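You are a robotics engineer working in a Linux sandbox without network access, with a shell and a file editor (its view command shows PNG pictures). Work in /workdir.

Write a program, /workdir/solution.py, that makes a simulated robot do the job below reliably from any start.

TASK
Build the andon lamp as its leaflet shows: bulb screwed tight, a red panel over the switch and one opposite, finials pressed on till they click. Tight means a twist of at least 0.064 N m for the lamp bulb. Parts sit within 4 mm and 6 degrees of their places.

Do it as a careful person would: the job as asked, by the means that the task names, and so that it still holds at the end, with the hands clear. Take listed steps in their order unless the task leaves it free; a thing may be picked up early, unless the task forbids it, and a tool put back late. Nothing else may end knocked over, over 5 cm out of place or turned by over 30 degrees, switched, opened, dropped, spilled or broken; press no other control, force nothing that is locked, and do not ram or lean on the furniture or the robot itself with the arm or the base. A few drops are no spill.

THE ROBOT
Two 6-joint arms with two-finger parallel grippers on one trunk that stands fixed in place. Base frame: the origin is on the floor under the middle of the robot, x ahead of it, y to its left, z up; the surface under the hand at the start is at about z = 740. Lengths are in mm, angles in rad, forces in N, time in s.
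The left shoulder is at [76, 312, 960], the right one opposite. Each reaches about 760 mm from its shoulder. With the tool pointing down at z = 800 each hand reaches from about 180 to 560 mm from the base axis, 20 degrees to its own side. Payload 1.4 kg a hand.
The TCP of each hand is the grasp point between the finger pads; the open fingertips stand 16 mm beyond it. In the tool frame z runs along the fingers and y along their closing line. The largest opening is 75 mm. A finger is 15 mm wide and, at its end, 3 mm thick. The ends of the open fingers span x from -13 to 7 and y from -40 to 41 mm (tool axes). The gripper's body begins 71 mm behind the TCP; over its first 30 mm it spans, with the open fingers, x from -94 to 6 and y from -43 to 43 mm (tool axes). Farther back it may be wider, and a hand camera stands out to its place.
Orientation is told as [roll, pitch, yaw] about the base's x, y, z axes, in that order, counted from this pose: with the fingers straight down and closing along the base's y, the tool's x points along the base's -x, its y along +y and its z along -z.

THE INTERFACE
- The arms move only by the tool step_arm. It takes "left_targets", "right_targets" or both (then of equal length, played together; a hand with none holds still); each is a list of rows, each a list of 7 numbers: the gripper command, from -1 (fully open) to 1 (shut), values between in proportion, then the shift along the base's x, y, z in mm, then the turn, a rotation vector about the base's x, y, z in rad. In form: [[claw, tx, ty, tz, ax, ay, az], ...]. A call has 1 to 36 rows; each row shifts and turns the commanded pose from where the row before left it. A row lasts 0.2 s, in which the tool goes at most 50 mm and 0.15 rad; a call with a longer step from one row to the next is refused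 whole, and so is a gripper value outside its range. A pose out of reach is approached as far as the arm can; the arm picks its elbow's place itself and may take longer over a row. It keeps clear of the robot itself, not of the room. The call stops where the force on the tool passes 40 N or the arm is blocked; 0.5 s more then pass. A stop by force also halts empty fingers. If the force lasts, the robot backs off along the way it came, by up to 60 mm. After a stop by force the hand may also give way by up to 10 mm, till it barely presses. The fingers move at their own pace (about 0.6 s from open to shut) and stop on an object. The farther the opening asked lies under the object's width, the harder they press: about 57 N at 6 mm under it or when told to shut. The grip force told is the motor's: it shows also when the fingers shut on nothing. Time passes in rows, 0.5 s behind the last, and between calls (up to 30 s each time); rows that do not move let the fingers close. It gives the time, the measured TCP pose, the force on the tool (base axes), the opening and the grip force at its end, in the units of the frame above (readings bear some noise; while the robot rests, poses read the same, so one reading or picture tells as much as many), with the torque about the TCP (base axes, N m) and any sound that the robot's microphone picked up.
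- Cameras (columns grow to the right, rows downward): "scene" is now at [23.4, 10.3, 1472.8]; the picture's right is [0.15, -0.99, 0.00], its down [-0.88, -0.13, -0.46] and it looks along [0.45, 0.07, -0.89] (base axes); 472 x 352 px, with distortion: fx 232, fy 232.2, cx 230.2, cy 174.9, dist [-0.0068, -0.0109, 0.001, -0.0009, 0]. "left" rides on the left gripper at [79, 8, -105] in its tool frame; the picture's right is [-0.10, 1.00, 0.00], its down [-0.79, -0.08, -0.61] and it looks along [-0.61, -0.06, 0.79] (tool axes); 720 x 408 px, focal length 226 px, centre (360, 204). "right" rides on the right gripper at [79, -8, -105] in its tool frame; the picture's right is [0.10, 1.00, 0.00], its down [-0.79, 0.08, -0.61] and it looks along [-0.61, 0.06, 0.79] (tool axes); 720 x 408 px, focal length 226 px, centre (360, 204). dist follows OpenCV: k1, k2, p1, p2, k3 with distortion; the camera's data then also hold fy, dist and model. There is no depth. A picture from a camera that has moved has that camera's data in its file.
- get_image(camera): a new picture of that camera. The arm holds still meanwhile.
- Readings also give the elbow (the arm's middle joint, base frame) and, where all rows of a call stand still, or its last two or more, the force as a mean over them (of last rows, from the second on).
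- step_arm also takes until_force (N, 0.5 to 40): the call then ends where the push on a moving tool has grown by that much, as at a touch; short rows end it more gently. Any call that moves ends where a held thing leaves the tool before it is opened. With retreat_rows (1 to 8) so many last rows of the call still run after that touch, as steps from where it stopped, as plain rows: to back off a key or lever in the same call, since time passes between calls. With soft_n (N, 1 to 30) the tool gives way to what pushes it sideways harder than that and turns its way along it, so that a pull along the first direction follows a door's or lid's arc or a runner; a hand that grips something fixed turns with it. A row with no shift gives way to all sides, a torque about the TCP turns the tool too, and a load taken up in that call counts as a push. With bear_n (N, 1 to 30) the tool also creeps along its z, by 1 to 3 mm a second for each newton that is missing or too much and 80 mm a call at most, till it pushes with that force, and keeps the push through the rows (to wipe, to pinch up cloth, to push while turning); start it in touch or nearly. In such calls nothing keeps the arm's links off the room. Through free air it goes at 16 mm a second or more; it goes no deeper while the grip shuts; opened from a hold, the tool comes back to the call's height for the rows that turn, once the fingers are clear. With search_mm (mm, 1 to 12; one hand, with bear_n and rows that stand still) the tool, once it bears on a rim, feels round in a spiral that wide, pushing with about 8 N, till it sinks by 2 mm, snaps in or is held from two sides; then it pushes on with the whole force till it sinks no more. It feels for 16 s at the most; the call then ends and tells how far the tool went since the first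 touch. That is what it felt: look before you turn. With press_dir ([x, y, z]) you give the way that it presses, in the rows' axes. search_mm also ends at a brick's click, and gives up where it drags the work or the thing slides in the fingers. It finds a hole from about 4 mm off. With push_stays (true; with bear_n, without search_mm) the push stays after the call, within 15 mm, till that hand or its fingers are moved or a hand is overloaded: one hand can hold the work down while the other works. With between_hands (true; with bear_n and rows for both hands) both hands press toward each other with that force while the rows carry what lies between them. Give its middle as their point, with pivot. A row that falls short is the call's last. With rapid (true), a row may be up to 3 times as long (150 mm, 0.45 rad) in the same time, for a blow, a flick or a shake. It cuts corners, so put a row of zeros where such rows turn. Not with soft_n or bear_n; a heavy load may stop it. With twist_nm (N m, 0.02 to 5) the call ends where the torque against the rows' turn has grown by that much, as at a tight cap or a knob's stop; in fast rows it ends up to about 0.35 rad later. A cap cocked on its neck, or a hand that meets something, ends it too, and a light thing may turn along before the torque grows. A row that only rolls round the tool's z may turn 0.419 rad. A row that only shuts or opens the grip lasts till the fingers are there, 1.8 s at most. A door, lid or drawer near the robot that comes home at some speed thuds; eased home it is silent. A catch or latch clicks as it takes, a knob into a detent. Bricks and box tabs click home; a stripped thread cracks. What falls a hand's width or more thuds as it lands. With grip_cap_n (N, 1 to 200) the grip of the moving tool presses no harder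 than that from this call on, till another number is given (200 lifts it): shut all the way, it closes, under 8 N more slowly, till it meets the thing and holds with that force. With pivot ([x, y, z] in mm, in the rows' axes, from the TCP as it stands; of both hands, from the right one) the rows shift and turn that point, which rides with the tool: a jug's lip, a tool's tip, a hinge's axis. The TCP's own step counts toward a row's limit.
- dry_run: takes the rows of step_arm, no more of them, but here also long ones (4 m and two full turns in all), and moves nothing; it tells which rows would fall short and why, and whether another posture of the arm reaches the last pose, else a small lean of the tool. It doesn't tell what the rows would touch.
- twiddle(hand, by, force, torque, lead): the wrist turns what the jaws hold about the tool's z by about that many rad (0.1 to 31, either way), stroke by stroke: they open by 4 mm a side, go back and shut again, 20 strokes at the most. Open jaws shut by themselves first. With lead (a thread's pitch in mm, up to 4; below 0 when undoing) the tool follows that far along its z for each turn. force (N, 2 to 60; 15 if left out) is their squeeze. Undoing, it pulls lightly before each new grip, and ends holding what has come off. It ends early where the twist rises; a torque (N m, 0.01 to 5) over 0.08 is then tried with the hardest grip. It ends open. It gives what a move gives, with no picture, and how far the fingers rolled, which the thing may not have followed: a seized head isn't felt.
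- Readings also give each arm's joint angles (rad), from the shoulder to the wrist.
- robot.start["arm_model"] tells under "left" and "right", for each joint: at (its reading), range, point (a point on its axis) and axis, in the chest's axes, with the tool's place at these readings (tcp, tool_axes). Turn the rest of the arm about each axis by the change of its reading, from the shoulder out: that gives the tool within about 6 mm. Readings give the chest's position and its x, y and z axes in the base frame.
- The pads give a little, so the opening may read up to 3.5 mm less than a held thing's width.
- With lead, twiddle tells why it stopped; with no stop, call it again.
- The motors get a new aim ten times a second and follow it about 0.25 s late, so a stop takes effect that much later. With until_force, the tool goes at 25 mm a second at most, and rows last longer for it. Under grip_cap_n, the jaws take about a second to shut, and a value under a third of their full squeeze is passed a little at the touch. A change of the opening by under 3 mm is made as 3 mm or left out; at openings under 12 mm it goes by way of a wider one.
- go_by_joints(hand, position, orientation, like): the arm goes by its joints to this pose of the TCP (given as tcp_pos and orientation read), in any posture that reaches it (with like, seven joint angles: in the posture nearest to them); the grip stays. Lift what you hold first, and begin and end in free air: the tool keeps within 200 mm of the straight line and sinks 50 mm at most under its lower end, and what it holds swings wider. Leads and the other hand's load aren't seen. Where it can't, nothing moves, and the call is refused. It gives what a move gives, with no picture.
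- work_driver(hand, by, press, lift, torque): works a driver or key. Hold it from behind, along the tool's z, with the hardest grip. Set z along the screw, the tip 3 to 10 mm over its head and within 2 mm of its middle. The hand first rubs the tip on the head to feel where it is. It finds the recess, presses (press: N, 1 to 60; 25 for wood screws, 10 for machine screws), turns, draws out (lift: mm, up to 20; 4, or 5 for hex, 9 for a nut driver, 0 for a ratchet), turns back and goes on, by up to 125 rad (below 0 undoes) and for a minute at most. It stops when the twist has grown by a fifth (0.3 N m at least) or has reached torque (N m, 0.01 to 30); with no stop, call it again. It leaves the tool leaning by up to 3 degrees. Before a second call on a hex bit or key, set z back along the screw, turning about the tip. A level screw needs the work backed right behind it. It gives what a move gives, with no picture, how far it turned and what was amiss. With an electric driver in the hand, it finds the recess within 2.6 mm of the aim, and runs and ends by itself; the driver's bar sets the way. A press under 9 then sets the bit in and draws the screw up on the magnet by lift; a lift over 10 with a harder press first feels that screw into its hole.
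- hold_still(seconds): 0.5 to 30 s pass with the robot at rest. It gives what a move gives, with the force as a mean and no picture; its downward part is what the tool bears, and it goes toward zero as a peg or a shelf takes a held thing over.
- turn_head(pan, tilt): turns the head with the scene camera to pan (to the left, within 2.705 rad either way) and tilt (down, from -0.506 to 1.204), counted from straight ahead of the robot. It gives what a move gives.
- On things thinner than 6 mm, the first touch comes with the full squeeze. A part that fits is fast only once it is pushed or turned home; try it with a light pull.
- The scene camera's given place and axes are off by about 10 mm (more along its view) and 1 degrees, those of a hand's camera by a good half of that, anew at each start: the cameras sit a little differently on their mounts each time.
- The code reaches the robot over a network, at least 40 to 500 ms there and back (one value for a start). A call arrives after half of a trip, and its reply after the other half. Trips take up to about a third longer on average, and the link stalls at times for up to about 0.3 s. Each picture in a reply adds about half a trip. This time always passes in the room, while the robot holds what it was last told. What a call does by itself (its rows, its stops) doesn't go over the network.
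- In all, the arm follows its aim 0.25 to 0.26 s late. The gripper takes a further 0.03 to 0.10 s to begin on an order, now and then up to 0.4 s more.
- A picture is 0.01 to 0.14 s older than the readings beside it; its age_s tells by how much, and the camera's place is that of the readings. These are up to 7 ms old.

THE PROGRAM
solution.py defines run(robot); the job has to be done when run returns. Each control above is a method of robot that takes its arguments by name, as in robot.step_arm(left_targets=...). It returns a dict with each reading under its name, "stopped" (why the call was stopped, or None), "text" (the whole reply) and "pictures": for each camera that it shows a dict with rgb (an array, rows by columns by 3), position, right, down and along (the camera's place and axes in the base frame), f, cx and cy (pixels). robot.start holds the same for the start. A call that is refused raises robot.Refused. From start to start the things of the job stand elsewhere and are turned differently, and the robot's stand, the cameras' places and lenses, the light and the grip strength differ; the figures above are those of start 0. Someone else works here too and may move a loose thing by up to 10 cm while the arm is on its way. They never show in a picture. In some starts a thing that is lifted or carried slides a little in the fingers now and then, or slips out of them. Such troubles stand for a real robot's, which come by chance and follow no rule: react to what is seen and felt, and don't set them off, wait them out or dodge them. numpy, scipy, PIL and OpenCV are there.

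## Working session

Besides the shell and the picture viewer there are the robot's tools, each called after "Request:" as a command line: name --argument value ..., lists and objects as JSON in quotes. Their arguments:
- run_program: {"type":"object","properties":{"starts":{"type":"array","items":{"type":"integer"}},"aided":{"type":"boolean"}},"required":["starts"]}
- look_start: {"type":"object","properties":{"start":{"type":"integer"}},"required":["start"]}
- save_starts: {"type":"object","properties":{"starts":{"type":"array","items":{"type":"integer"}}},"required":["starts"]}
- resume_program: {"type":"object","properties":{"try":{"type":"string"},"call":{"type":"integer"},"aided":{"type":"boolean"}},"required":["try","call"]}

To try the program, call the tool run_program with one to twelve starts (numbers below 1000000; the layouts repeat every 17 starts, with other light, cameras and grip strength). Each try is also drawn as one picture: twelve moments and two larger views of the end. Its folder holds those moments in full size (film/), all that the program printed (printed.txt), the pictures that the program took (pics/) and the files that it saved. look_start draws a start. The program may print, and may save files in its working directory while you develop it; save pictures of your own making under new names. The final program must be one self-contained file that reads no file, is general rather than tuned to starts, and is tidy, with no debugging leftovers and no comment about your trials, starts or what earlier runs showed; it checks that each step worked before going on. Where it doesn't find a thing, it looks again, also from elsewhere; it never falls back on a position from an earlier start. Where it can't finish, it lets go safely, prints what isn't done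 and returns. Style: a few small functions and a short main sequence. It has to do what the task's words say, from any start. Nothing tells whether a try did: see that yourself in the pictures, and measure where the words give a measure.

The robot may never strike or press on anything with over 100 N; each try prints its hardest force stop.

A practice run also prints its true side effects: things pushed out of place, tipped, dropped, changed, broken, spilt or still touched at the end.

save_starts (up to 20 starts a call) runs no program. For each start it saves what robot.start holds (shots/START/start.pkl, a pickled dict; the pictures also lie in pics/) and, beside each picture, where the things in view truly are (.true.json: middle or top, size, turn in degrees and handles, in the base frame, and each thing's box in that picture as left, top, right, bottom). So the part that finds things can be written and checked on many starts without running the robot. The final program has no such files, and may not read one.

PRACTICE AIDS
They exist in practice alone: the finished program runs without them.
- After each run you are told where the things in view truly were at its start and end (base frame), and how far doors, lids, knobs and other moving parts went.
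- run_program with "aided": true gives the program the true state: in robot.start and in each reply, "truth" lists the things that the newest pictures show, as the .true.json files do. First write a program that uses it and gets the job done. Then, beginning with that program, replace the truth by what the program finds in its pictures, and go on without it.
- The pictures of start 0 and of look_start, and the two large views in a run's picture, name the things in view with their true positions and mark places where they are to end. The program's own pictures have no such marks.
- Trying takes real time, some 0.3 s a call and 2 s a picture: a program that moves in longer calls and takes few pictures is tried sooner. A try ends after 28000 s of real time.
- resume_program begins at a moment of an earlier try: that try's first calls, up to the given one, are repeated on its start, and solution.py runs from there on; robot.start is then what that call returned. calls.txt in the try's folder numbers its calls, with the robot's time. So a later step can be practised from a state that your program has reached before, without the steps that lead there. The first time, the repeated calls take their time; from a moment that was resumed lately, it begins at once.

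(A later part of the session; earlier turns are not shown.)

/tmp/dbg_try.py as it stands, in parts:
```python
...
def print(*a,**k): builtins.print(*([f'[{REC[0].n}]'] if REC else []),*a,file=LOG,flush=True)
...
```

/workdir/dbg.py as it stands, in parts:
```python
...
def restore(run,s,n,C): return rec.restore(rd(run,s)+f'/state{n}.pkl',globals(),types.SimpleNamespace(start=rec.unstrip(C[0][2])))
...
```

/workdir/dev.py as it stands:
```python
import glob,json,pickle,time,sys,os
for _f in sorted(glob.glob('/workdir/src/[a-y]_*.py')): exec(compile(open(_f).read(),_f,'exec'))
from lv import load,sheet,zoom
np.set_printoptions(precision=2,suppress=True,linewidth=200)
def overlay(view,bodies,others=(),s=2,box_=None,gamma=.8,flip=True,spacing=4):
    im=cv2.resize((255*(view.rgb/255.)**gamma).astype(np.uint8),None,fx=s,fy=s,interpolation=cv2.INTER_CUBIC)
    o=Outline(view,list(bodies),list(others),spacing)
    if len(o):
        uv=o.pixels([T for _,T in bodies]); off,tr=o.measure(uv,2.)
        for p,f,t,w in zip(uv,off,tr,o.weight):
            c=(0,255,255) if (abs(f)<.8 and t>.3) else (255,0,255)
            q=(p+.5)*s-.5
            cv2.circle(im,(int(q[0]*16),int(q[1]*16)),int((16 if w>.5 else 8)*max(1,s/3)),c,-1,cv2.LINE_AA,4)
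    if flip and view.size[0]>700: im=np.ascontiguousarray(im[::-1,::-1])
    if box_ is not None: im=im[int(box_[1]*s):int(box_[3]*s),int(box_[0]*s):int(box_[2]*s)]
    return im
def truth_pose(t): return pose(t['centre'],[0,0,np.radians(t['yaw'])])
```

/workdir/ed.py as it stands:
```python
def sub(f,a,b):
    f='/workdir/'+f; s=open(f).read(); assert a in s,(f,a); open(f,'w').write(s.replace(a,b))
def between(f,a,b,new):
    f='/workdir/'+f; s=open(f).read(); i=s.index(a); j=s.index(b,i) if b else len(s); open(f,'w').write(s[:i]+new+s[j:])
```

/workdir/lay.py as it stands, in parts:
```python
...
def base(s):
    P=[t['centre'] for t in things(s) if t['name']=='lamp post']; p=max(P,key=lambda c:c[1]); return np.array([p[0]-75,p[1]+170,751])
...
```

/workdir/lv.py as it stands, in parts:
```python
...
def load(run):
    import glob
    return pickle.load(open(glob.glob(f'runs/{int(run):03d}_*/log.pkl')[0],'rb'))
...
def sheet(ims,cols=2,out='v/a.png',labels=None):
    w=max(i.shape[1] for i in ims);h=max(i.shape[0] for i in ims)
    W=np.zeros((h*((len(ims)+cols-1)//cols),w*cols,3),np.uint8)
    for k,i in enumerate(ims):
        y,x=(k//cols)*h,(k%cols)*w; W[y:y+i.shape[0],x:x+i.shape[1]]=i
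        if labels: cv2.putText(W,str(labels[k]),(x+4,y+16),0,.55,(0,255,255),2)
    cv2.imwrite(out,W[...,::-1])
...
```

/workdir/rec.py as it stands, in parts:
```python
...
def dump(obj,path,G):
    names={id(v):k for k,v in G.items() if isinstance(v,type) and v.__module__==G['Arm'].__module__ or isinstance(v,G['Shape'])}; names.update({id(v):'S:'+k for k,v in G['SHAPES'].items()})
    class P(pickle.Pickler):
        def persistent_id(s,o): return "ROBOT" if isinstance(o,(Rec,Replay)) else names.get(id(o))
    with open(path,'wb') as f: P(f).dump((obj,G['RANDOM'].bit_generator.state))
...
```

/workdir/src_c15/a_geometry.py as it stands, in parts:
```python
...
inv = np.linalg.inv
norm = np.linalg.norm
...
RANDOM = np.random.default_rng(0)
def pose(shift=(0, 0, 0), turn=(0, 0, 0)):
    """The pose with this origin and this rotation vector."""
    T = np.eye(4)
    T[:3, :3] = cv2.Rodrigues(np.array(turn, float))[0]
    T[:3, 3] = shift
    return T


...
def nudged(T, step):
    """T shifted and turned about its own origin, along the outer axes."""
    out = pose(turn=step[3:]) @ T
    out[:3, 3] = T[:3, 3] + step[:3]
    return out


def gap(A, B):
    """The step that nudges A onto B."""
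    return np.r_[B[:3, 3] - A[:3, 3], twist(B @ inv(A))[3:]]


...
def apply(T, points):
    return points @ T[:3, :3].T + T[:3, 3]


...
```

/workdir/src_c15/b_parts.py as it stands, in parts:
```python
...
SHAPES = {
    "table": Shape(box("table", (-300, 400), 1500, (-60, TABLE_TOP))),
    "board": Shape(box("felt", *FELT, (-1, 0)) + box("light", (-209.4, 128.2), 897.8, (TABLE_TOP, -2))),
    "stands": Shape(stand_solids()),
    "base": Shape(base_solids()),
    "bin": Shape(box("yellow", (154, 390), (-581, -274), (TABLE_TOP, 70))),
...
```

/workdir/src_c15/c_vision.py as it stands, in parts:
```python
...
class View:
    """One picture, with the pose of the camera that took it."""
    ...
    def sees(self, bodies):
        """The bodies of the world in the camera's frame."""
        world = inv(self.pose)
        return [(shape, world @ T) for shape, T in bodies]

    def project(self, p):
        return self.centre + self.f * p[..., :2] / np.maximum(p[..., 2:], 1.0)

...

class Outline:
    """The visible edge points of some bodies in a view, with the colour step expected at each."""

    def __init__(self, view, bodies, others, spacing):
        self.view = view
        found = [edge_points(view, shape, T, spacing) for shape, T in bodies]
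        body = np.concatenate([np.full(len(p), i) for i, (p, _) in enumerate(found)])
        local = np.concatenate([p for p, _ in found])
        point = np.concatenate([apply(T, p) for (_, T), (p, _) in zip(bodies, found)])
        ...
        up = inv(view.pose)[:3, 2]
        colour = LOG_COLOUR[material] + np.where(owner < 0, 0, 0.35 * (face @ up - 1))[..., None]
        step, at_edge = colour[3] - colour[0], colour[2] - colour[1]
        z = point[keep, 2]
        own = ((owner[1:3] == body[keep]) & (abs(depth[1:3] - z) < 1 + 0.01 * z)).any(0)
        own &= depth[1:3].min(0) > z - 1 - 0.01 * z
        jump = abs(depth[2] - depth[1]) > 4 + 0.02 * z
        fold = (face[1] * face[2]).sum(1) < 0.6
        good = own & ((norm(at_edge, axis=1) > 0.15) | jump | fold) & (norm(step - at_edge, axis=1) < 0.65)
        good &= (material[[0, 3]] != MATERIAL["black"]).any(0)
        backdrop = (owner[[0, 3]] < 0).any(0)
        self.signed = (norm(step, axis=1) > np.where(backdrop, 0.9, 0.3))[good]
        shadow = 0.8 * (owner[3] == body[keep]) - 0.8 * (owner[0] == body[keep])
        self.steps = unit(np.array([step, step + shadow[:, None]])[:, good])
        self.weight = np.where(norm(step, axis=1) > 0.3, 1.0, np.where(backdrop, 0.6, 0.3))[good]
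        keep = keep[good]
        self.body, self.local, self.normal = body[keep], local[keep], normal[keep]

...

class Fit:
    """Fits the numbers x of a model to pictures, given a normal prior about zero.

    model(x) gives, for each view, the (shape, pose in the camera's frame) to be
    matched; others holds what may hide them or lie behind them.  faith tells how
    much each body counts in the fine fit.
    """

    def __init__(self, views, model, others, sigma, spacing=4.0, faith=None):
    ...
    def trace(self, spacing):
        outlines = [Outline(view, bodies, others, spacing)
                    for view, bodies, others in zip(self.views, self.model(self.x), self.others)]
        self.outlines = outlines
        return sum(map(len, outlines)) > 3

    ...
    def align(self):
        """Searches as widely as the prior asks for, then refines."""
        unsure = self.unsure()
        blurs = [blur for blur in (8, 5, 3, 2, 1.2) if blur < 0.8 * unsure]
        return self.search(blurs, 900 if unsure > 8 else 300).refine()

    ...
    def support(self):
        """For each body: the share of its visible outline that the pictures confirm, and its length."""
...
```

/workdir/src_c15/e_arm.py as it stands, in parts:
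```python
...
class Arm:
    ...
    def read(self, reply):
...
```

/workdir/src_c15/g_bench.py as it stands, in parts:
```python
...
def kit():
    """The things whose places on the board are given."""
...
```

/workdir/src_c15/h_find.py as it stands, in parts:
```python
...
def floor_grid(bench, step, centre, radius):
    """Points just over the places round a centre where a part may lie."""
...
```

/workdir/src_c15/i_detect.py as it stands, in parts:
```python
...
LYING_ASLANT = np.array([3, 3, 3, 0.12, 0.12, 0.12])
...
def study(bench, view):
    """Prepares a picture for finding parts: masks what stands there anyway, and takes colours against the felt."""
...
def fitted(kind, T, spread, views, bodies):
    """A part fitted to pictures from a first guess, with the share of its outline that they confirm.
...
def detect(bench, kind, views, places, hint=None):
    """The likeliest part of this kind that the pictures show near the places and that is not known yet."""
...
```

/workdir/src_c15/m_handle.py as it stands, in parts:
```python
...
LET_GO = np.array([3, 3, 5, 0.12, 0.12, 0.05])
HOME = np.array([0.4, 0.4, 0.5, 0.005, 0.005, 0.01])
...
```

```bash
cd /workdir && cat > t95.py <<'E'
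from dev import *
from PIL import Image
d='/workdir/runs/035_start122/pics/'
def pic(n):
    j=json.load(open(d+n+'.json')); j['rgb']=np.array(Image.open(d+n+'.png').convert('RGB')); return View(j)
W=pose([490,50,751]); base=inv(W)@pose([451,51,751],np.radians(2)*Z)
things=[t for t in kit() if t.kind not in('base',)]
B=[(t.shape,t.pose) for t in things if t.kind not in('table','bin')]+[(SHAPES['base'],base),(SHAPES['holder'],base@pose(45.2*Z))]
bulb=base@pose(78.7*Z); ims=[]; V=[]
for n in '213_right 215_right 217_right 219_right 222_right 224_right 227_left 229_left'.split():
    v=pic(n); P=inv(W)@v.told; best=None
    for k in range(8):
        f=Fit([v],lambda x:[[(s,inv(nudged(P,x))@T) for s,T in B]],[[(SHAPES['table'],inv(P))]],[12,12,12,.05,.05,.05]); v.pose=P
        f.y=RANDOM.normal(0,1,6)*(k>0); sh,l=f.align().support(); q=sh@l/l.sum()
        if not best or q>best[0]: best=q,nudged(P,f.x)
    v.pose=best[1]; v.others=[]; V.append(v)
    bodies=B+[(SHAPES['table'],np.eye(4))]
    h=fitted('bulb',bulb,HOME,[v],bodies); a=fitted('bulb',bulb,LET_GO,[v],bodies)
    print(n,round(best[0],2),'home',round(h.share,2),round(h.length),'amiss',round(a.share,2),gap(bulb,a.pose))
    im=overlay(v,v.sees([(SHAPES['bulb'],h.pose)]),v.sees(bodies),s=4,flip=False,spacing=3)
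    u=v.project(apply(inv(v.pose),bulb[:3,3]))*4; im=np.pad(im,((300,300),(300,300),(0,0)))[int(u[1])+300-200:int(u[1])+500,int(u[0])+300-170:int(u[0])+470][::-1,::-1]
    ims.append(np.ascontiguousarray(im))
sheet(ims,4); pickle.dump([(v.pose) for v in V],open('/tmp/v122.pkl','wb'))
E
python t95.py
```

```text
213_right 0.57 home 0.2 337 amiss 0.21 [-3.82  5.47 -3.11 -0.02  0.01  0.  ]
215_right 0.45 home 0.16 314 amiss 0.15 [ 0.52  0.95  3.17  0.04  0.21 -0.  ]
217_right 0.47 home 0.01 97 amiss 0.1 [-1.32  0.84  0.46 -0.02 -0.04  0.  ]
219_right 0.44 home 0.45 330 amiss 0.46 [ 0.19 -0.54  1.01 -0.    0.   -0.  ]
222_right 0.43 home 0.4 325 amiss 0.54 [ 0.01 -0.74  3.21  0.01 -0.01  0.01]
224_right 0.45 home 0.3 315 amiss 0.43 [ 1.32 -0.39  1.27  0.03  0.01  0.  ]
227_left 0.49 home 0.47 313 amiss 0.56 [ 0.33  0.38  2.32 -0.04  0.    0.  ]
229_left 0.62 home 0.21 264 amiss 0.16 [ 0.7  -0.07  3.21 -0.04  0.08 -0.  ]
```

View /workdir/v/a.png

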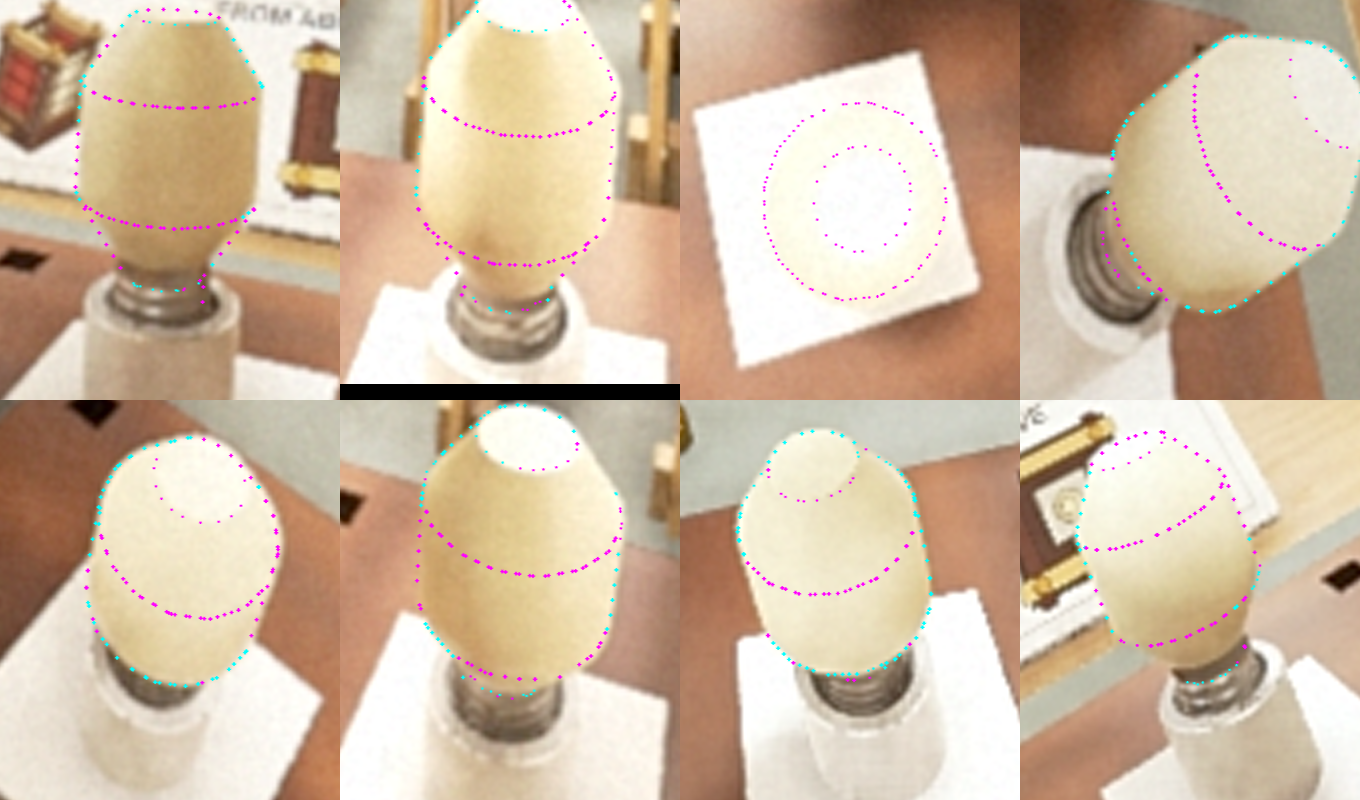

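```bash
cd /workdir && grep -ln "exam" t*.py; cat t46.py | head -30 | cut -c1-220; ls runs/034_start*/exam*.pkl | wc -l; grep -n "def lathe" -A12 src/a_geometry.py; cat rec.py | cut -c1-200
```

```text
t60.py
t63.py
"""close-view benchmark: t46.py [kinds] [half]"""
from cset import *
kinds=sys.argv[1].split(',') if len(sys.argv)>1 else None; R={}; t0=time.time(); last=None; ims=[];L=[]
for name,kind,P,T,b,v,old in cases(kinds):
    if not T or kind=='finial' or not v.holds(v.project(apply(inv(v.pose),T[0])),25): continue
    key=(name[:2],kind,tuple(T[0]//6),tuple(v.pose[:3,3]//25))
    if key==last: continue
    last=key; study(b,v); f=detect(b,kind,[v],floor_grid(b,4,T[0]+[5,-5,0],35)); e=norm(f.pose[:3,3]-T[0]) if f else 99
    tilt=np.degrees(np.arccos(f.pose[2,2].clip(-1,1))) if f else 0
    R.setdefault(kind,[]).append((name,e,f.share if f else 0,f.merit if f else 0,abs(min(tilt,180-tilt)-min(T[2],180-T[2]))))
    if f and (e>4 or R[kind][-1][4]>12 or f.share<.45):
        uv=(v.size-v.project(apply(inv(v.pose),T[0]))).astype(int); r=int(v.f/apply(inv(v.pose),T[0])[2]*(norm(SHAPES[kind].points,axis=1).max()+8))
        ims.append(cv2.resize(overlay(v,v.sees([(f.shape,f.pose)]),v.sees(b.bodies())+v.others,s=2,spacing=3,box_=(max(uv[0]-r,0),max(uv[1]-r,0),uv[0]+r,uv[1]+r)),(200,200))); L.append(f'{name} {e:.0f} {f.share:.2f}')
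for kind,r in R.items():
    a=np.array([x[1:] for x in r]); print(kind,len(r),'err med %.1f share med %.2f min %.2f merit med %.2f min %.2f'%(np.median(a[:,0]),np.median(a[:,1]),a[:,1].min(),np.median(a[:,2]),a[:,2].min()),'BAD:',' '.join('%s(%
print('%.1f s each'%((time.time()-t0)/sum(map(len,R.values()))))
if ims: sheet(ims[:21],7,labels=L)
378
101:def lathe(material, profile, at=(0, 0)):
102-    """A round body along z from a profile of (diameter, height) pairs."""
103-    a = np.arange(16) * np.pi / 8
104-    rings = [np.c_[at[0] + 0.505 * d * np.cos(a), at[1] + 0.505 * d * np.sin(a), np.full(16, z)]
105-             for d, z in profile]
106-    return [(material, np.r_[low, high]) for low, high in zip(rings, rings[1:])]
107-
108-
109-def placed(solids, T):
110-    return [(material, apply(T, points)) for material, points in solids]
111-
112-
113-def faces_and_edges(points):
import pickle,glob,copy,time,traceback,numpy as np,cv2
def strip(r):
    r=dict(r)
    if r.get('pictures'): r['pictures']={c:{**p,'rgb':cv2.imencode('.png',p['rgb'],[cv2.IMWRITE_PNG_COMPRESSION,1])[1]} for c,p in r['pictures'].items()}
    return r
def unstrip(r):
    r=dict(r)
    if r.get('pictures'): r['pictures']={c:{**p,'rgb':cv2.imdecode(p['rgb'],1)} for c,p in r['pictures'].items()}
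    return r
class Rec:
    def __init__(s,robot):
        s.r=robot; s.start=robot.start; s.Refused=robot.Refused; s.f=open('calls.pkl','wb'); s.n=0; s.put('start',{},robot.start); s.truth=robot.start.get('truth')
    def put(s,name,k,r): pickle.dump((name,k,strip(r)),s.f); s.f.flush()
    def __getattr__(s,name):
        def call(**k):
            r=getattr(s.r,name)(**k); s.n+=1; s.put(name,k,r); s.truth=r.get('truth',s.truth); return r
        return call
def calls(run,start='*'):
    f=open(glob.glob(f'/workdir/runs/{int(run):03d}_start{start}/calls.pkl')[0],'rb'); L=[]
    try:
        while 1: L.append(pickle.load(f))
    except (EOFError,pickle.UnpicklingError): return L
class End(BaseException): pass
class Replay:
    class Refused(Exception): pass
    def __init__(s,run,upto=1e9): s.L=calls(run); s.start=unstrip(s.L[0][2]); s.n=0; s.upto=upto; s.truth=s.start.get('truth')
    def __getattr__(s,name):
        def call(**k):
            if s.n>=s.upto or s.n+1>=len(s.L): raise End()
            s.n+=1; nm,kk,r=s.L[s.n]; assert nm==name,(s.n,nm,name); s.truth=r.get('truth',s.truth); return unstrip(r)
        return call
def dump(obj,path,G):
    names={id(v):k for k,v in G.items() if isinstance(v,type) and v.__module__==G['Arm'].__module__ or isinstance(v,G['Shape'])}; names.update({id(v):'S:'+k for k,v in G['SHAPES'].items()})
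    class P(pickle.Pickler):
        def persistent_id(s,o): return "ROBOT" if isinstance(o,(Rec,Replay)) else names.get(id(o))
    with open(path,'wb') as f: P(f).dump((obj,G['RANDOM'].bit_generator.state))
def restore(path,G,robot):
    class U(pickle.Unpickler):
        def persistent_load(s,n): return robot if n=='ROBOT' else G['SHAPES'][n[2:]] if n[:2]=='S:' else G[n]
    obj,G['RANDOM'].bit_generator.state=U(open(path,'rb')).load(); return obj
```

```bash
cd /workdir && cat > t96.py <<'E'
"""re-run recorded examinations of bulbs and finials: t96.py tag half"""
from dbg import *
import sys
tag,half=sys.argv[1],int(sys.argv[2]); R=[]
for f in sorted(glob.glob('/workdir/runs/034_start*/exam*.pkl'))[half::2]:
    b,part,V,old,tr=rec.restore(f,globals(),None)
    if part.kind not in ('bulb','finial'): continue
    for v in V: v.rgb=cv2.imdecode(v.rgb,1); b.arms=[]; study(b,v)
    if part.rest is None: new=fitted(part.kind,part.pose,LYING_ASLANT/2,V[-3:],b.bodies())
    else: new=detect(b,part.kind,V,floor_grid(b,4,part.pose[:3,3],35),part)
    truth=old.pose[:3,3]+tr[0] if old and tr else None
    tilt=lambda p: round(np.degrees(np.arccos(p.pose[2,2].clip(-1,1))))
    R.append((f[17:],part.kind,len(V),truth is not None and round(norm(tr[0]),1),tr and tr[2],old and (round(old.merit,2),tilt(old)),new and (round(new.merit,2),tilt(new),truth is not None and round(norm(new.pose[:3,3]-truth),1))))
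pickle.dump(R,open(f'/tmp/t96_{tag}{half}.pkl','wb'))
E
python - <<'E'
from ed import *
sub('src/c_vision.py','''        good = own & ((norm(at_edge, axis=1) > 0.15) | jump | fold) & (norm(step - at_edge, axis=1) < 0.65)
''','''        border = (material[1] != material[2]) & (norm(at_edge, axis=1) > 0.15)
        good = own & (border | jump | fold) & (norm(step - at_edge, axis=1) < 0.65)
''')
E
python t95.py; export OMP_NUM_THREADS=1; (timeout 550 python t96.py new 0 > /tmp/o0 2>&1 &); time timeout 550 python t96.py new 1; sleep 15; cat /tmp/o0; ls /tmp/t96*
```

```text
213_right 0.57 home 0.37 166 amiss 0.37 [-1.73  1.87 -0.38  0.1   0.1   0.  ]
215_right 0.46 home 0.32 144 amiss 0.52 [ 1.28 -0.7   1.79  0.06  0.02 -0.  ]
217_right 0.47 home 0.01 97 amiss 0.19 [-4.06  0.82  1.75 -0.02 -0.11  0.  ]
219_right 0.44 home 0.76 187 amiss 0.8 [ 0.05 -0.54  0.88 -0.01  0.02 -0.  ]
222_right 0.43 home 0.58 226 amiss 0.76 [ 0.01 -0.75  3.12  0.   -0.    0.01]
224_right 0.45 home 0.55 176 amiss 0.71 [ 1.23 -0.15  1.08  0.03  0.01  0.  ]
227_left 0.49 home 0.7 188 amiss 0.75 [ 0.3  -0.18  1.59 -0.02  0.01  0.  ]
229_left 0.62 home 0.33 133 amiss 0.17 [ 0.8   4.19  7.66 -0.   -0.01 -0.  ]
/tmp/t96_new1.pkl
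real	2m48.028s
user	2m27.700s
sys	0m11.106s
```

```bash
cd /workdir && while pgrep -f t96.py >/dev/null; do sleep 3; done; cat /tmp/o0; python - <<'E'
import pickle,numpy as np
R=sorted(sum((pickle.load(open(f'/tmp/t96_new{h}.pkl','rb')) for h in (0,1)),[]))
for kind in ('bulb','finial'):
    r=[x for x in R if x[1]==kind and x[5] and x[6]]
    good=[x for x in r if x[3] is not False and x[3]<6]
    print(kind,len(r),'with truth',len(good))
    o=np.array([(x[5][0],x[6][0],x[3],x[6][2]) for x in good]); print(' merit old/new pct10,50',np.percentile(o[:,0],[10,50]),np.percentile(o[:,1],[10,50]),' err old/new 50,90,max',np.percentile(o[:,2],[50,90,100]),np.percentile(o[:,3],[50,90,100]))
    print(' tilt wrong old/new',sum(abs(x[5][1]-x[4])>25 for x in good),sum(abs(x[6][1]-x[4])>25 for x in good))
    for x in good:
        if abs(x[5][1]-x[4])>25 or abs(x[6][1]-x[4])>25 or x[6][2]>3: print('   ',x[0],x[2],'true tilt',x[4],'old',*map(float,x[5]),float(x[3]),'new',*map(float,x[6]))
    print(' others (no truth near): old->new merit',[(float(x[5][0]),float(x[6][0])) for x in r if x not in good and x[5][0]<.35])
E
```

```text
bulb 55 with truth 49
 merit old/new pct10,50 [0.238 0.36 ] [0.26 0.36]  err old/new 50,90,max [1.   1.92 4.2 ] [ 1.    2.42 60.7 ]
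 tilt wrong old/new 0 1
    _start115/exam179.pkl 2 true tilt 94 old 0.22 105.0 4.2 new 0.14 114.0 7.7
    _start115/exam241.pkl 1 true tilt 94 old 0.24 102.0 2.1 new 0.28 120.0 11.9
    _start115/exam321.pkl 2 true tilt 90 old 0.38 90.0 0.7 new 0.27 90.0 4.3
    _start119/exam36.pkl 2 true tilt 90 old 0.22 90.0 0.2 new 0.13 90.0 60.7
 others (no truth near): old->new merit [(0.06, 0.07), (0.12, 0.08), (0.12, 0.1), (0.16, 0.16), (0.12, 0.12), (0.15, 0.13)]
finial 128 with truth 40
 merit old/new pct10,50 [0.47  0.555] [0.51 0.62]  err old/new 50,90,max [0.4 1.1 2.1] [0.4  1.01 2.1 ]
 tilt wrong old/new 1 1
    _start113/exam68.pkl 1 true tilt 0 old 0.51 90.0 2.1 new 0.51 90.0 2.1
 others (no truth near): old->new merit [(0.12, 0.18), (0.14, 0.18), (0.29, 0.36), (0.32, 0.37), (0.16, 0.17), (0.17, 0.17), (0.19, 0.19), (0.23, 0.23), (0.2, 0.2), (0.13, 0.12), (0.16, 0.14), (0.14, 0.14), (0.12, 0.18), (0.1, 0.11)]
```

```bash
cd /workdir && cat > t97.py <<'E'
"""bulb examinations, old and new outline: t97.py variant"""
from dbg import *
import sys
tag=sys.argv[1]; R=[]
if tag=='old':
    import inspect
    s=open('/workdir/src_c15/c_vision.py').read(); exec(s[s.index('class Outline'):s.index('class Fit')],Fit.trace.__globals__)
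for f in sorted(glob.glob('/workdir/runs/034_start*/exam*.pkl')):
    b,part,V,old,tr=rec.restore(f,globals(),None)
    if part.kind!='bulb' or not old or not tr or norm(tr[0])>6: continue
    for v in V: v.rgb=cv2.imdecode(v.rgb,1); b.arms=[]; study(b,v)
    truth=old.pose[:3,3]+tr[0]
    for k in range(2):
        RANDOM.bit_generator.state=np.random.default_rng(k).bit_generator.state
        if part.rest is None: new=fitted(part.kind,part.pose,LYING_ASLANT/2,V[-3:],b.bodies())
        else: new=detect(b,part.kind,V,floor_grid(b,4,part.pose[:3,3],35),part)
        R.append((f[23:],part.rest,new.merit,new.share,norm(new.pose[:3,3]-truth),abs(np.degrees(np.arccos(new.pose[2,2].clip(-1,1)))-tr[2])))
pickle.dump(R,open(f'/tmp/t97_{tag}.pkl','wb'))
E
export OMP_NUM_THREADS=1; (timeout 570 python t97.py old > /tmp/o0 2>&1 &); time timeout 570 python t97.py new; while pgrep -f t97.py >/dev/null; do sleep 2; done; cat /tmp/o0; cat > t98.py <<'E'
import pickle,numpy as np,sys
T=sys.argv[1:]; R={t:pickle.load(open(f'/tmp/t97_{t}.pkl','rb')) for t in T}
for t in T:
    a=np.array([x[2:] for x in R[t] if x[1] is not None]); print(t,len(a),'merit',np.percentile(a[:,0],[10,50]).round(2),'share',np.percentile(a[:,1],[10,50]).round(2),'err',np.percentile(a[:,2],[50,90,100]).round(1),'n>3',(a[:,2]>3).sum(),'tilt>12',(a[:,3]>12).sum())
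for xs in zip(*R.values()):
    if any(x[4]>3 or x[2]<.25 for x in xs): print(xs[0][0],xs[0][1],*['| %.2f %.2f e%.1f t%.0f'%x[2:] for x in xs])
E
python t98.py old new
```

```text
old 90 merit [0.25 0.36] share [0.52 0.67] err [ 0.9  2.5 19.7] n>3 7 tilt>12 4
new 90 merit [0.24 0.36] share [0.54 0.67] err [ 0.9  2.4 19.9] n>3 7 tilt>12 6
109/exam147.pkl 0 | 0.33 0.64 e1.8 t7 | 0.34 0.71 e19.9 t0
109/exam43.pkl 0 | 0.26 0.41 e3.5 t0 | 0.28 0.44 e4.6 t0
115/exam179.pkl 1 | 0.18 0.54 e12.8 t26 | 0.18 0.51 e14.9 t25
115/exam179.pkl 1 | 0.14 0.40 e7.5 t20 | 0.13 0.44 e7.7 t20
115/exam181.pkl 1 | 0.19 0.58 e2.5 t6 | 0.19 0.58 e2.5 t7
115/exam181.pkl 1 | 0.20 0.56 e1.9 t4 | 0.21 0.60 e1.6 t5
115/exam241.pkl 1 | 0.26 0.66 e11.5 t26 | 0.25 0.63 e11.1 t26
115/exam241.pkl 1 | 0.23 0.59 e5.6 t18 | 0.24 0.81 e2.4 t7
115/exam245.pkl 1 | 0.25 0.64 e1.8 t9 | 0.26 0.63 e3.0 t6
115/exam245.pkl 1 | 0.26 0.63 e2.3 t8 | 0.24 0.67 e1.6 t6
115/exam319.pkl 0 | 0.28 0.52 e3.8 t0 | 0.28 0.54 e8.3 t30
115/exam319.pkl 0 | 0.31 0.59 e0.8 t0 | 0.29 0.57 e8.3 t30
115/exam321.pkl 0 | 0.26 0.51 e19.7 t0 | 0.38 0.72 e0.8 t0
117/exam147.pkl None | 0.24 0.40 e1.9 t0 | 0.32 0.53 e1.9 t0
117/exam147.pkl None | 0.24 0.40 e1.9 t0 | 0.31 0.52 e1.9 t0
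117/exam149.pkl None | 0.23 0.39 e1.4 t1 | 0.37 0.62 e1.4 t1
117/exam149.pkl None | 0.23 0.38 e1.4 t1 | 0.37 0.61 e1.4 t1
117/exam151.pkl None | 0.24 0.40 e1.2 t1 | 0.38 0.64 e1.2 t1
117/exam151.pkl None | 0.24 0.41 e1.2 t1 | 0.38 0.64 e1.2 t1
117/exam154.pkl None | 0.24 0.40 e0.5 t1 | 0.43 0.72 e0.8 t1
117/exam154.pkl None | 0.25 0.41 e0.7 t1 | 0.43 0.72 e0.8 t1
118/exam34.pkl 0 | 0.24 0.64 e1.4 t0 | 0.24 0.64 e1.4 t0
118/exam34.pkl 0 | 0.25 0.65 e1.4 t0 | 0.24 0.64 e1.5 t0
119/exam34.pkl 0 | 0.25 0.52 e2.9 t3 | 0.23 0.46 e1.1 t0
119/exam34.pkl 0 | 0.23 0.46 e1.1 t0 | 0.27 0.54 e2.4 t2
119/exam36.pkl 0 | 0.22 0.41 e0.4 t0 | 0.22 0.41 e0.2 t0
119/exam36.pkl 0 | 0.22 0.40 e0.3 t0 | 0.22 0.41 e0.2 t0
119/exam42.pkl 0 | 0.26 0.48 e0.3 t0 | 0.25 0.46 e0.3 t0
real	4m46.327s
user	4m26.705s
sys	0m9.672s
```

```bash
cd /workdir && cat src/h_find.py; sed -n 1,100p src/a_geometry.py; cat x7.py | cut -c1-200 | head -50
```

```text
# ---------------------------------------------------------------- looking round

def ground(points):
    """Height of the board or the table under points."""
    x, y = points[..., 0], points[..., 1]
    return np.where((x > FELT[0][0] - 3) & (x < FELT[0][1] + 3) & (abs(y) < FELT[1][1] + 3), 0.0, TABLE_TOP)


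def floor_grid(bench, step, centre, radius):
    """Points just over the places round a centre where a part may lie."""
    points = np.mgrid[-270:235:step, -540:600:step, 0:1].reshape(3, -1).T.astype(float)
    points = points[norm(points[:, :2] - centre[:2], axis=1) < radius]
    points[:, 2] = ground(points) + 10
    for leaflet in (t for t in bench.things if t.kind == "leaflet"):
        x, y, _ = apply(inv(leaflet.pose), points).T
        points = points[(x < 0) | (abs(y) > 215)]
    return points


def insight(view, camera, points, bodies):
    """How well a camera would show the points, from 0 where they are hidden to 1 where they are near."""
    seen = apply(inv(camera), points)
    uv = view.project(seen)
    shown = view.holds(uv, 10) & (seen[:, 2] > 30)
    shown[shown] = view.cast(bodies, uv[shown])[0] > seen[shown, 2] - 2
    return shown * (1 - np.exp(-(320 / np.maximum(seen[:, 2], 150)) ** 4))


def viewpoints(bench, arm, points, wish, distance):
    """Reachable, roomy joint angles from which the hand camera looks at the points that are wished for."""
    n = 3000
    turns = spin(2, RANDOM.uniform(-np.pi, np.pi, n)) @ spin(1, RANDOM.normal(0, 0.4, n))
    tools = turns @ spin(0, RANDOM.normal(0, 0.3, n)) @ TOOL_DOWN
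    spot = arm.mount[:3, 3] + np.outer(RANDOM.uniform(*distance, n), [-0.25, 0, 0.97])
    tools[:, :3, 3] = points[RANDOM.choice(len(points), n, p=wish / wish.sum())] - apply_each(tools, spot)
    q, reach = arm.angles(tools)
    q = q[(reach > 0.08) & (tools[:, 2, 3] > distance[0] - 115)][:150]
    return q[arm_clearance(arm, q, Obstacles(bench.bodies(), ROOMY), arm.width) >= ROOMY]


def best_viewpoint(bench, arms, points, wish, distance, liking):
    """The arm and joint angles with which a hand camera shows most of the points that are wished for."""
    best, wanted = (0, None, None), wish > 0.05 * wish.max()
    for arm in arms:
        hand = [(shape, inv(arm.mount) @ T) for shape, T in arm.hand()]
        change = abs(bench.other(arm).q - PARKED).max() > 0.1
        for q in viewpoints(bench, arm, points, wish, distance)[:40]:
            camera = arm.frames(q)[2] @ arm.mount
            bodies = [(shape, inv(camera) @ T) for shape, T in bench.bodies(bench.loose())] + hand
            worth = wish[wanted] @ insight(arm.lens, camera, points[wanted], bodies) * liking(camera[:3, 3])
            worth /= 1 + 0.1 * abs(q - arm.q).max() + 0.4 * change
            if worth > best[0]:
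                best = worth, arm, q
    return best[1:]
"""Builds the andon lamp with two soft, uncalibrated arms.

Everything is measured by fitting solid models to the edges in the pictures.
Poses are 4x4 matrices in mm.  The world frame stands on the board under the
middle of the lamp base, with z up and the switch on the -x side.
"""
import contextlib
import functools
import itertools
import re

import cv2
import numpy as np
from scipy.linalg import block_diag
from scipy.sparse.csgraph import dijkstra
from scipy.spatial import ConvexHull
from scipy.spatial.transform import Rotation

# ---------------------------------------------------------------- poses

inv = np.linalg.inv
norm = np.linalg.norm
X, Y, Z = np.eye(3)
RANDOM = np.random.default_rng(0)


def pose(shift=(0, 0, 0), turn=(0, 0, 0)):
    """The pose with this origin and this rotation vector."""
    T = np.eye(4)
    T[:3, :3] = cv2.Rodrigues(np.array(turn, float))[0]
    T[:3, 3] = shift
    return T


def twist(T):
    """Shift and rotation vector of a pose, as six numbers."""
    return np.r_[T[:3, 3], Rotation.from_matrix(T[:3, :3]).as_rotvec()]


def nudged(T, step):
    """T shifted and turned about its own origin, along the outer axes."""
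    out = pose(turn=step[3:]) @ T
    out[:3, 3] = T[:3, 3] + step[:3]
    return out


def gap(A, B):
    """The step that nudges A onto B."""
    return np.r_[B[:3, 3] - A[:3, 3], twist(B @ inv(A))[3:]]


def slid(distance, way):
    """Shifts along a direction, for any array of distances."""
    T = np.tile(np.eye(4), np.shape(distance) + (1, 1))
    T[..., :3, 3] = np.multiply.outer(distance, way)
    return T


def raised(T, height):
    return slid(height, Z) @ T


def frame(x, y, z, origin):
    T = np.eye(4)
    T[:3] = np.column_stack([x, y, z, origin])
    return T


def apply(T, points):
    return points @ T[:3, :3].T + T[:3, 3]


def slopes(function, size):
    """Derivatives of a pose-valued function of some numbers about zero, one column each."""
    centre = function(np.zeros(size))
    return np.array([gap(centre, function(1e-4 * e)) for e in np.eye(size)]).T / 1e-4


def unit(v):
    return v / np.maximum(norm(v, axis=-1, keepdims=True), 1e-9)


# ---------------------------------------------------------------- solids

COLOURS = dict(
    room=(170, 140, 110), table=(220, 188, 133), felt=(178, 173, 158), dark=(175, 118, 88),
    light=(243, 228, 186), hole=(35, 25, 20), green=(119, 217, 136), white=(240, 237, 232),
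    glass=(240, 235, 222), steel=(180, 165, 150), brass=(170, 122, 40), red=(235, 108, 70),
    cream=(240, 218, 180), yellow=(204, 164, 68), black=(60, 55, 55), post=(130, 82, 62), groove=(65, 40, 30))
MATERIAL = {name: i for i, name in enumerate(COLOURS)}
LOG_COLOUR = np.log(np.array(list(COLOURS.values())) + 25.0)
MAX_FACES = 18


def box(material, x, y, z):
    """A block; each span is (from, to), or a width that is centred on zero."""
    spans = [(-s / 2, s / 2) if np.isscalar(s) else s for s in (x, y, z)]
    return [(material, np.array(list(itertools.product(*spans)), float))]



def panel_steps(v, back, lead, lean, n):
    if v == 'B':
        return [(0, back + 9 * Z, lean, STILL), (6, back - Z, lean, STILL), (3, back - Z, lean, -0.5 * Z),
                (6, lead - Z, lean, lead - 0.5 * Z), (7, lead - 3 * Z, 0.2 * lean, lead - Z), (6, -3 * Z, STILL, 0.5 * lead - 2 * Z), (3, -3 * Z, STILL, -2 * Z)]
    if v == 'D':
        return [(0, back + 9 * Z, lean, STILL), (6, back - Z, lean, STILL), (3, back - Z + 3 * n, lean, -0.5 * Z), (5, back - Z - 3 * n, lean, -0.8 * Z),
                (3, -Z, lean, 0.3 * lead - 0.8 * Z), (4, lead - Z + 2.5 * n, 0.7 * lean, 0.7 * lead - Z), (5, lead - Z - 2.5 * n, 0.3 * lean, 0.7 * lead - 1.5 * Z),
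                (5, 2 * n - Z, STILL, 0.3 * lead - 2 * Z), (5, -2 * Z, STILL, -2 * Z)]
    return [(0, 9 * Z, STILL, STILL), (6, -Z, STILL, STILL), (3, 3.5 * n - Z, STILL, -0.8 * Z), (5, -3.5 * n - Z, STILL, -Z), (3, -Z, STILL, 0.6 * lead - 1.2 * Z),
            (3, 3 * n - Z, STILL, -1.5 * Z), (3, -Z, STILL, -0.6 * lead - 1.5 * Z), (3, -3 * n - Z, STILL, -1.5 * Z), (3, -Z, STILL, 0.7 * lead - 2 * Z), (3, -Z, STILL, -0.5 * lead - 2 * Z), (4, -2 * 

ERRORS = [(0,0,0),(2.5,1.5,0),(-2.5,-1.5,0),(2.5,-1.5,0),(-2.5,1.5,0),(0,1.5,-6),(4.5,0,0),(-4.5,0,0)]
PLAN = [('BDE'[(k + START) % 3], *e) for e in ERRORS for k in range(3)]

def trials(bench):
    seat = bench.next_seat('red panel')
    catch_up(bench)
    move = next_move(bench, seat); arm, part = move.arm, move.part
    print('  MOVE', arm.name, round(move.cost, 1), move.hold['middle'], move.goal[:3, 3], np.degrees(np.arccos(-(move.goal @ move.hold['tool'])[2, 2])).round())
    if not arm.held: take(bench, move)
    while PLAN:
        if len(PLAN) % 3 == 0 or 'target' not in locals(): target = line_up(bench, arm, seat, move.goal)
        else: bench.look(arm, [p.part for p in seat.posts]); target = nearest_alike(part.kind, seat.pose, move.goal)
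        v, dx, dy, dz = PLAN.pop(0); near = 1
        T = arm.tool @ part.pose; e = true(part.kind, T[:3, 3]); pinch = apply(T, move.hold['middle'])
        if e != '' and abs(e[0][1]) > 2.2:
            fix = pose(pinch, X * e[0][1] / 53) @ pose(-pinch) @ T
            part.pose = arm.taken = inv(arm.tool) @ fix; print('  FIXED', e)
        mouth = raised(target, seat.entry); foot = foot_of(part, mouth); pinch = apply(mouth, move.hold['middle'])
        far = np.sign(arm.tool[1, 2]) * bench.base.pose[:3, 1]
        lead = -near * far; lean = np.cross(Z, lead * 0.07) * (v != 'E'); back = -1.3 * lead * (v != 'E')
        real = mouth
        mouth = pose(pinch + dx * X + dz * Z, X * dy * np.sign(arm.tool[1, 2]) / 115) @ pose(-pinch) @ mouth; foot = foot_of(part, mouth)
        rim = pose(foot + back, lean) @ pose(-foot) @ mouth
        bench.lamp_cover = bench.lamp_cover + np.diag(NUDGED ** 2)
        try:
            arm.settle(raised(rim, 9) @ inv(part.pose), 1.5)
            n = mm(gap(raised(rim, 9), arm.tool @ part.pose))
            arm.feel(mouth @ inv(part.pose), foot, panel_steps(v, back, lead, lean, X))
            g = mm(gap(real, arm.tool @ part.pose)); f = foot_of(part, arm.tool @ part.pose) - foot_of(part, real)
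            F = arm.force
            print('  TRIAL', v, near, dx, dy, dz, 'OK ' if f[2] < -6 else 'BAD', 'foot', f, 'rot', g[3:].round(), 'F', F, 'near', n[:3], 'err', e and e[0], 'J4 %.2f' % arm.q[3])
        except Setback as s:
            print('  TRIAL', v, near, dx, dy, dz, 'SETBACK', s)
            if arm.lost_hold(): raise
        if not back_out(arm, seat, target): print('  STUCK')
    return True

def run(robot):
```

```bash
cd /workdir && ls && wc -l src/*.py && diff -rq src src_c15; cmp solution.py final_c15.py && echo same
```

```text
__pycache__
body.pkl
bundle.py
close
cset.py
dat.py
dbg.py
det
dev.py
dset.py
e1.py
e2.py
ed.py
ends.py
ex.py
final_c15.py
finials.pkl
grip.pkl
held
hooks.py
ins.sh
kin.py
lay.py
lg.sh
lv.py
mk.py
mont.py
pics
pl.py
rec.py
refusals.pkl
runs
scene.pkl
shots
solution.py
src
src_c10
src_c11
src_c14
src_c15
src_c7
src_c8
src_c9
start0
t1.py
t10.py
t11.py
t12.py
t13.py
t14.py
t15.py
t16.py
t17.py
t18.py
t19.py
t2.py
t20.py
t21.py
t22.py
t23.py
t24.py
t25.py
t26.py
t27.py
t28.py
t29.py
t3.py
t30.py
t31.py
t32.py
t33.py
t34.py
t35.py
t36.py
t37.py
t38.py
t39.py
t4.py
t40.py
t41.py
t42.py
t43.py
t44.py
t45.py
t46.py
t47.py
t48.py
t49.py
t5.py
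t50.py
t51.py
t52.py
t53.py
t54.py
t55.py
t56.py
t57.py
t58.py
t59.py
t6.py
t60.py
t61.py
t62.py
t63.py
t64.py
t65.py
t66.py
t67.py
t68.py
t69.py
t7.py
t70.py
t71.py
t72.py
t73.py
t74.py
t75.py
t76.py
t77.py
t78.py
t79.py
t8.py
t80.py
t81.py
t82.py
t83.py
t84.py
t85.py
t86.py
t87.py
t88.py
t89.py
t9.py
t90.py
t91.py
t92.py
t93.py
t94.py
t95.py
t96.py
t97.py
t98.py
toy.py
v
x1.py
x10.py
x2.py
x3.py
x4.py
x5.py
x6.py
x7.py
x8.py
x9.py
   141 src/a_geometry.py
    93 src/b_parts.py
   263 src/c_vision.py
    49 src/d_kinematics.py
   232 src/e_arm.py
   149 src/f_room.py
   220 src/g_bench.py
    56 src/h_find.py
   229 src/i_detect.py
   222 src/j_plan.py
    77 src/k_seats.py
   146 src/l_survey.py
   471 src/m_handle.py
   132 src/p_job.py
    18 src/z_main.py
  2498 total
Files src/c_vision.py and src_c15/c_vision.py differ
same
```

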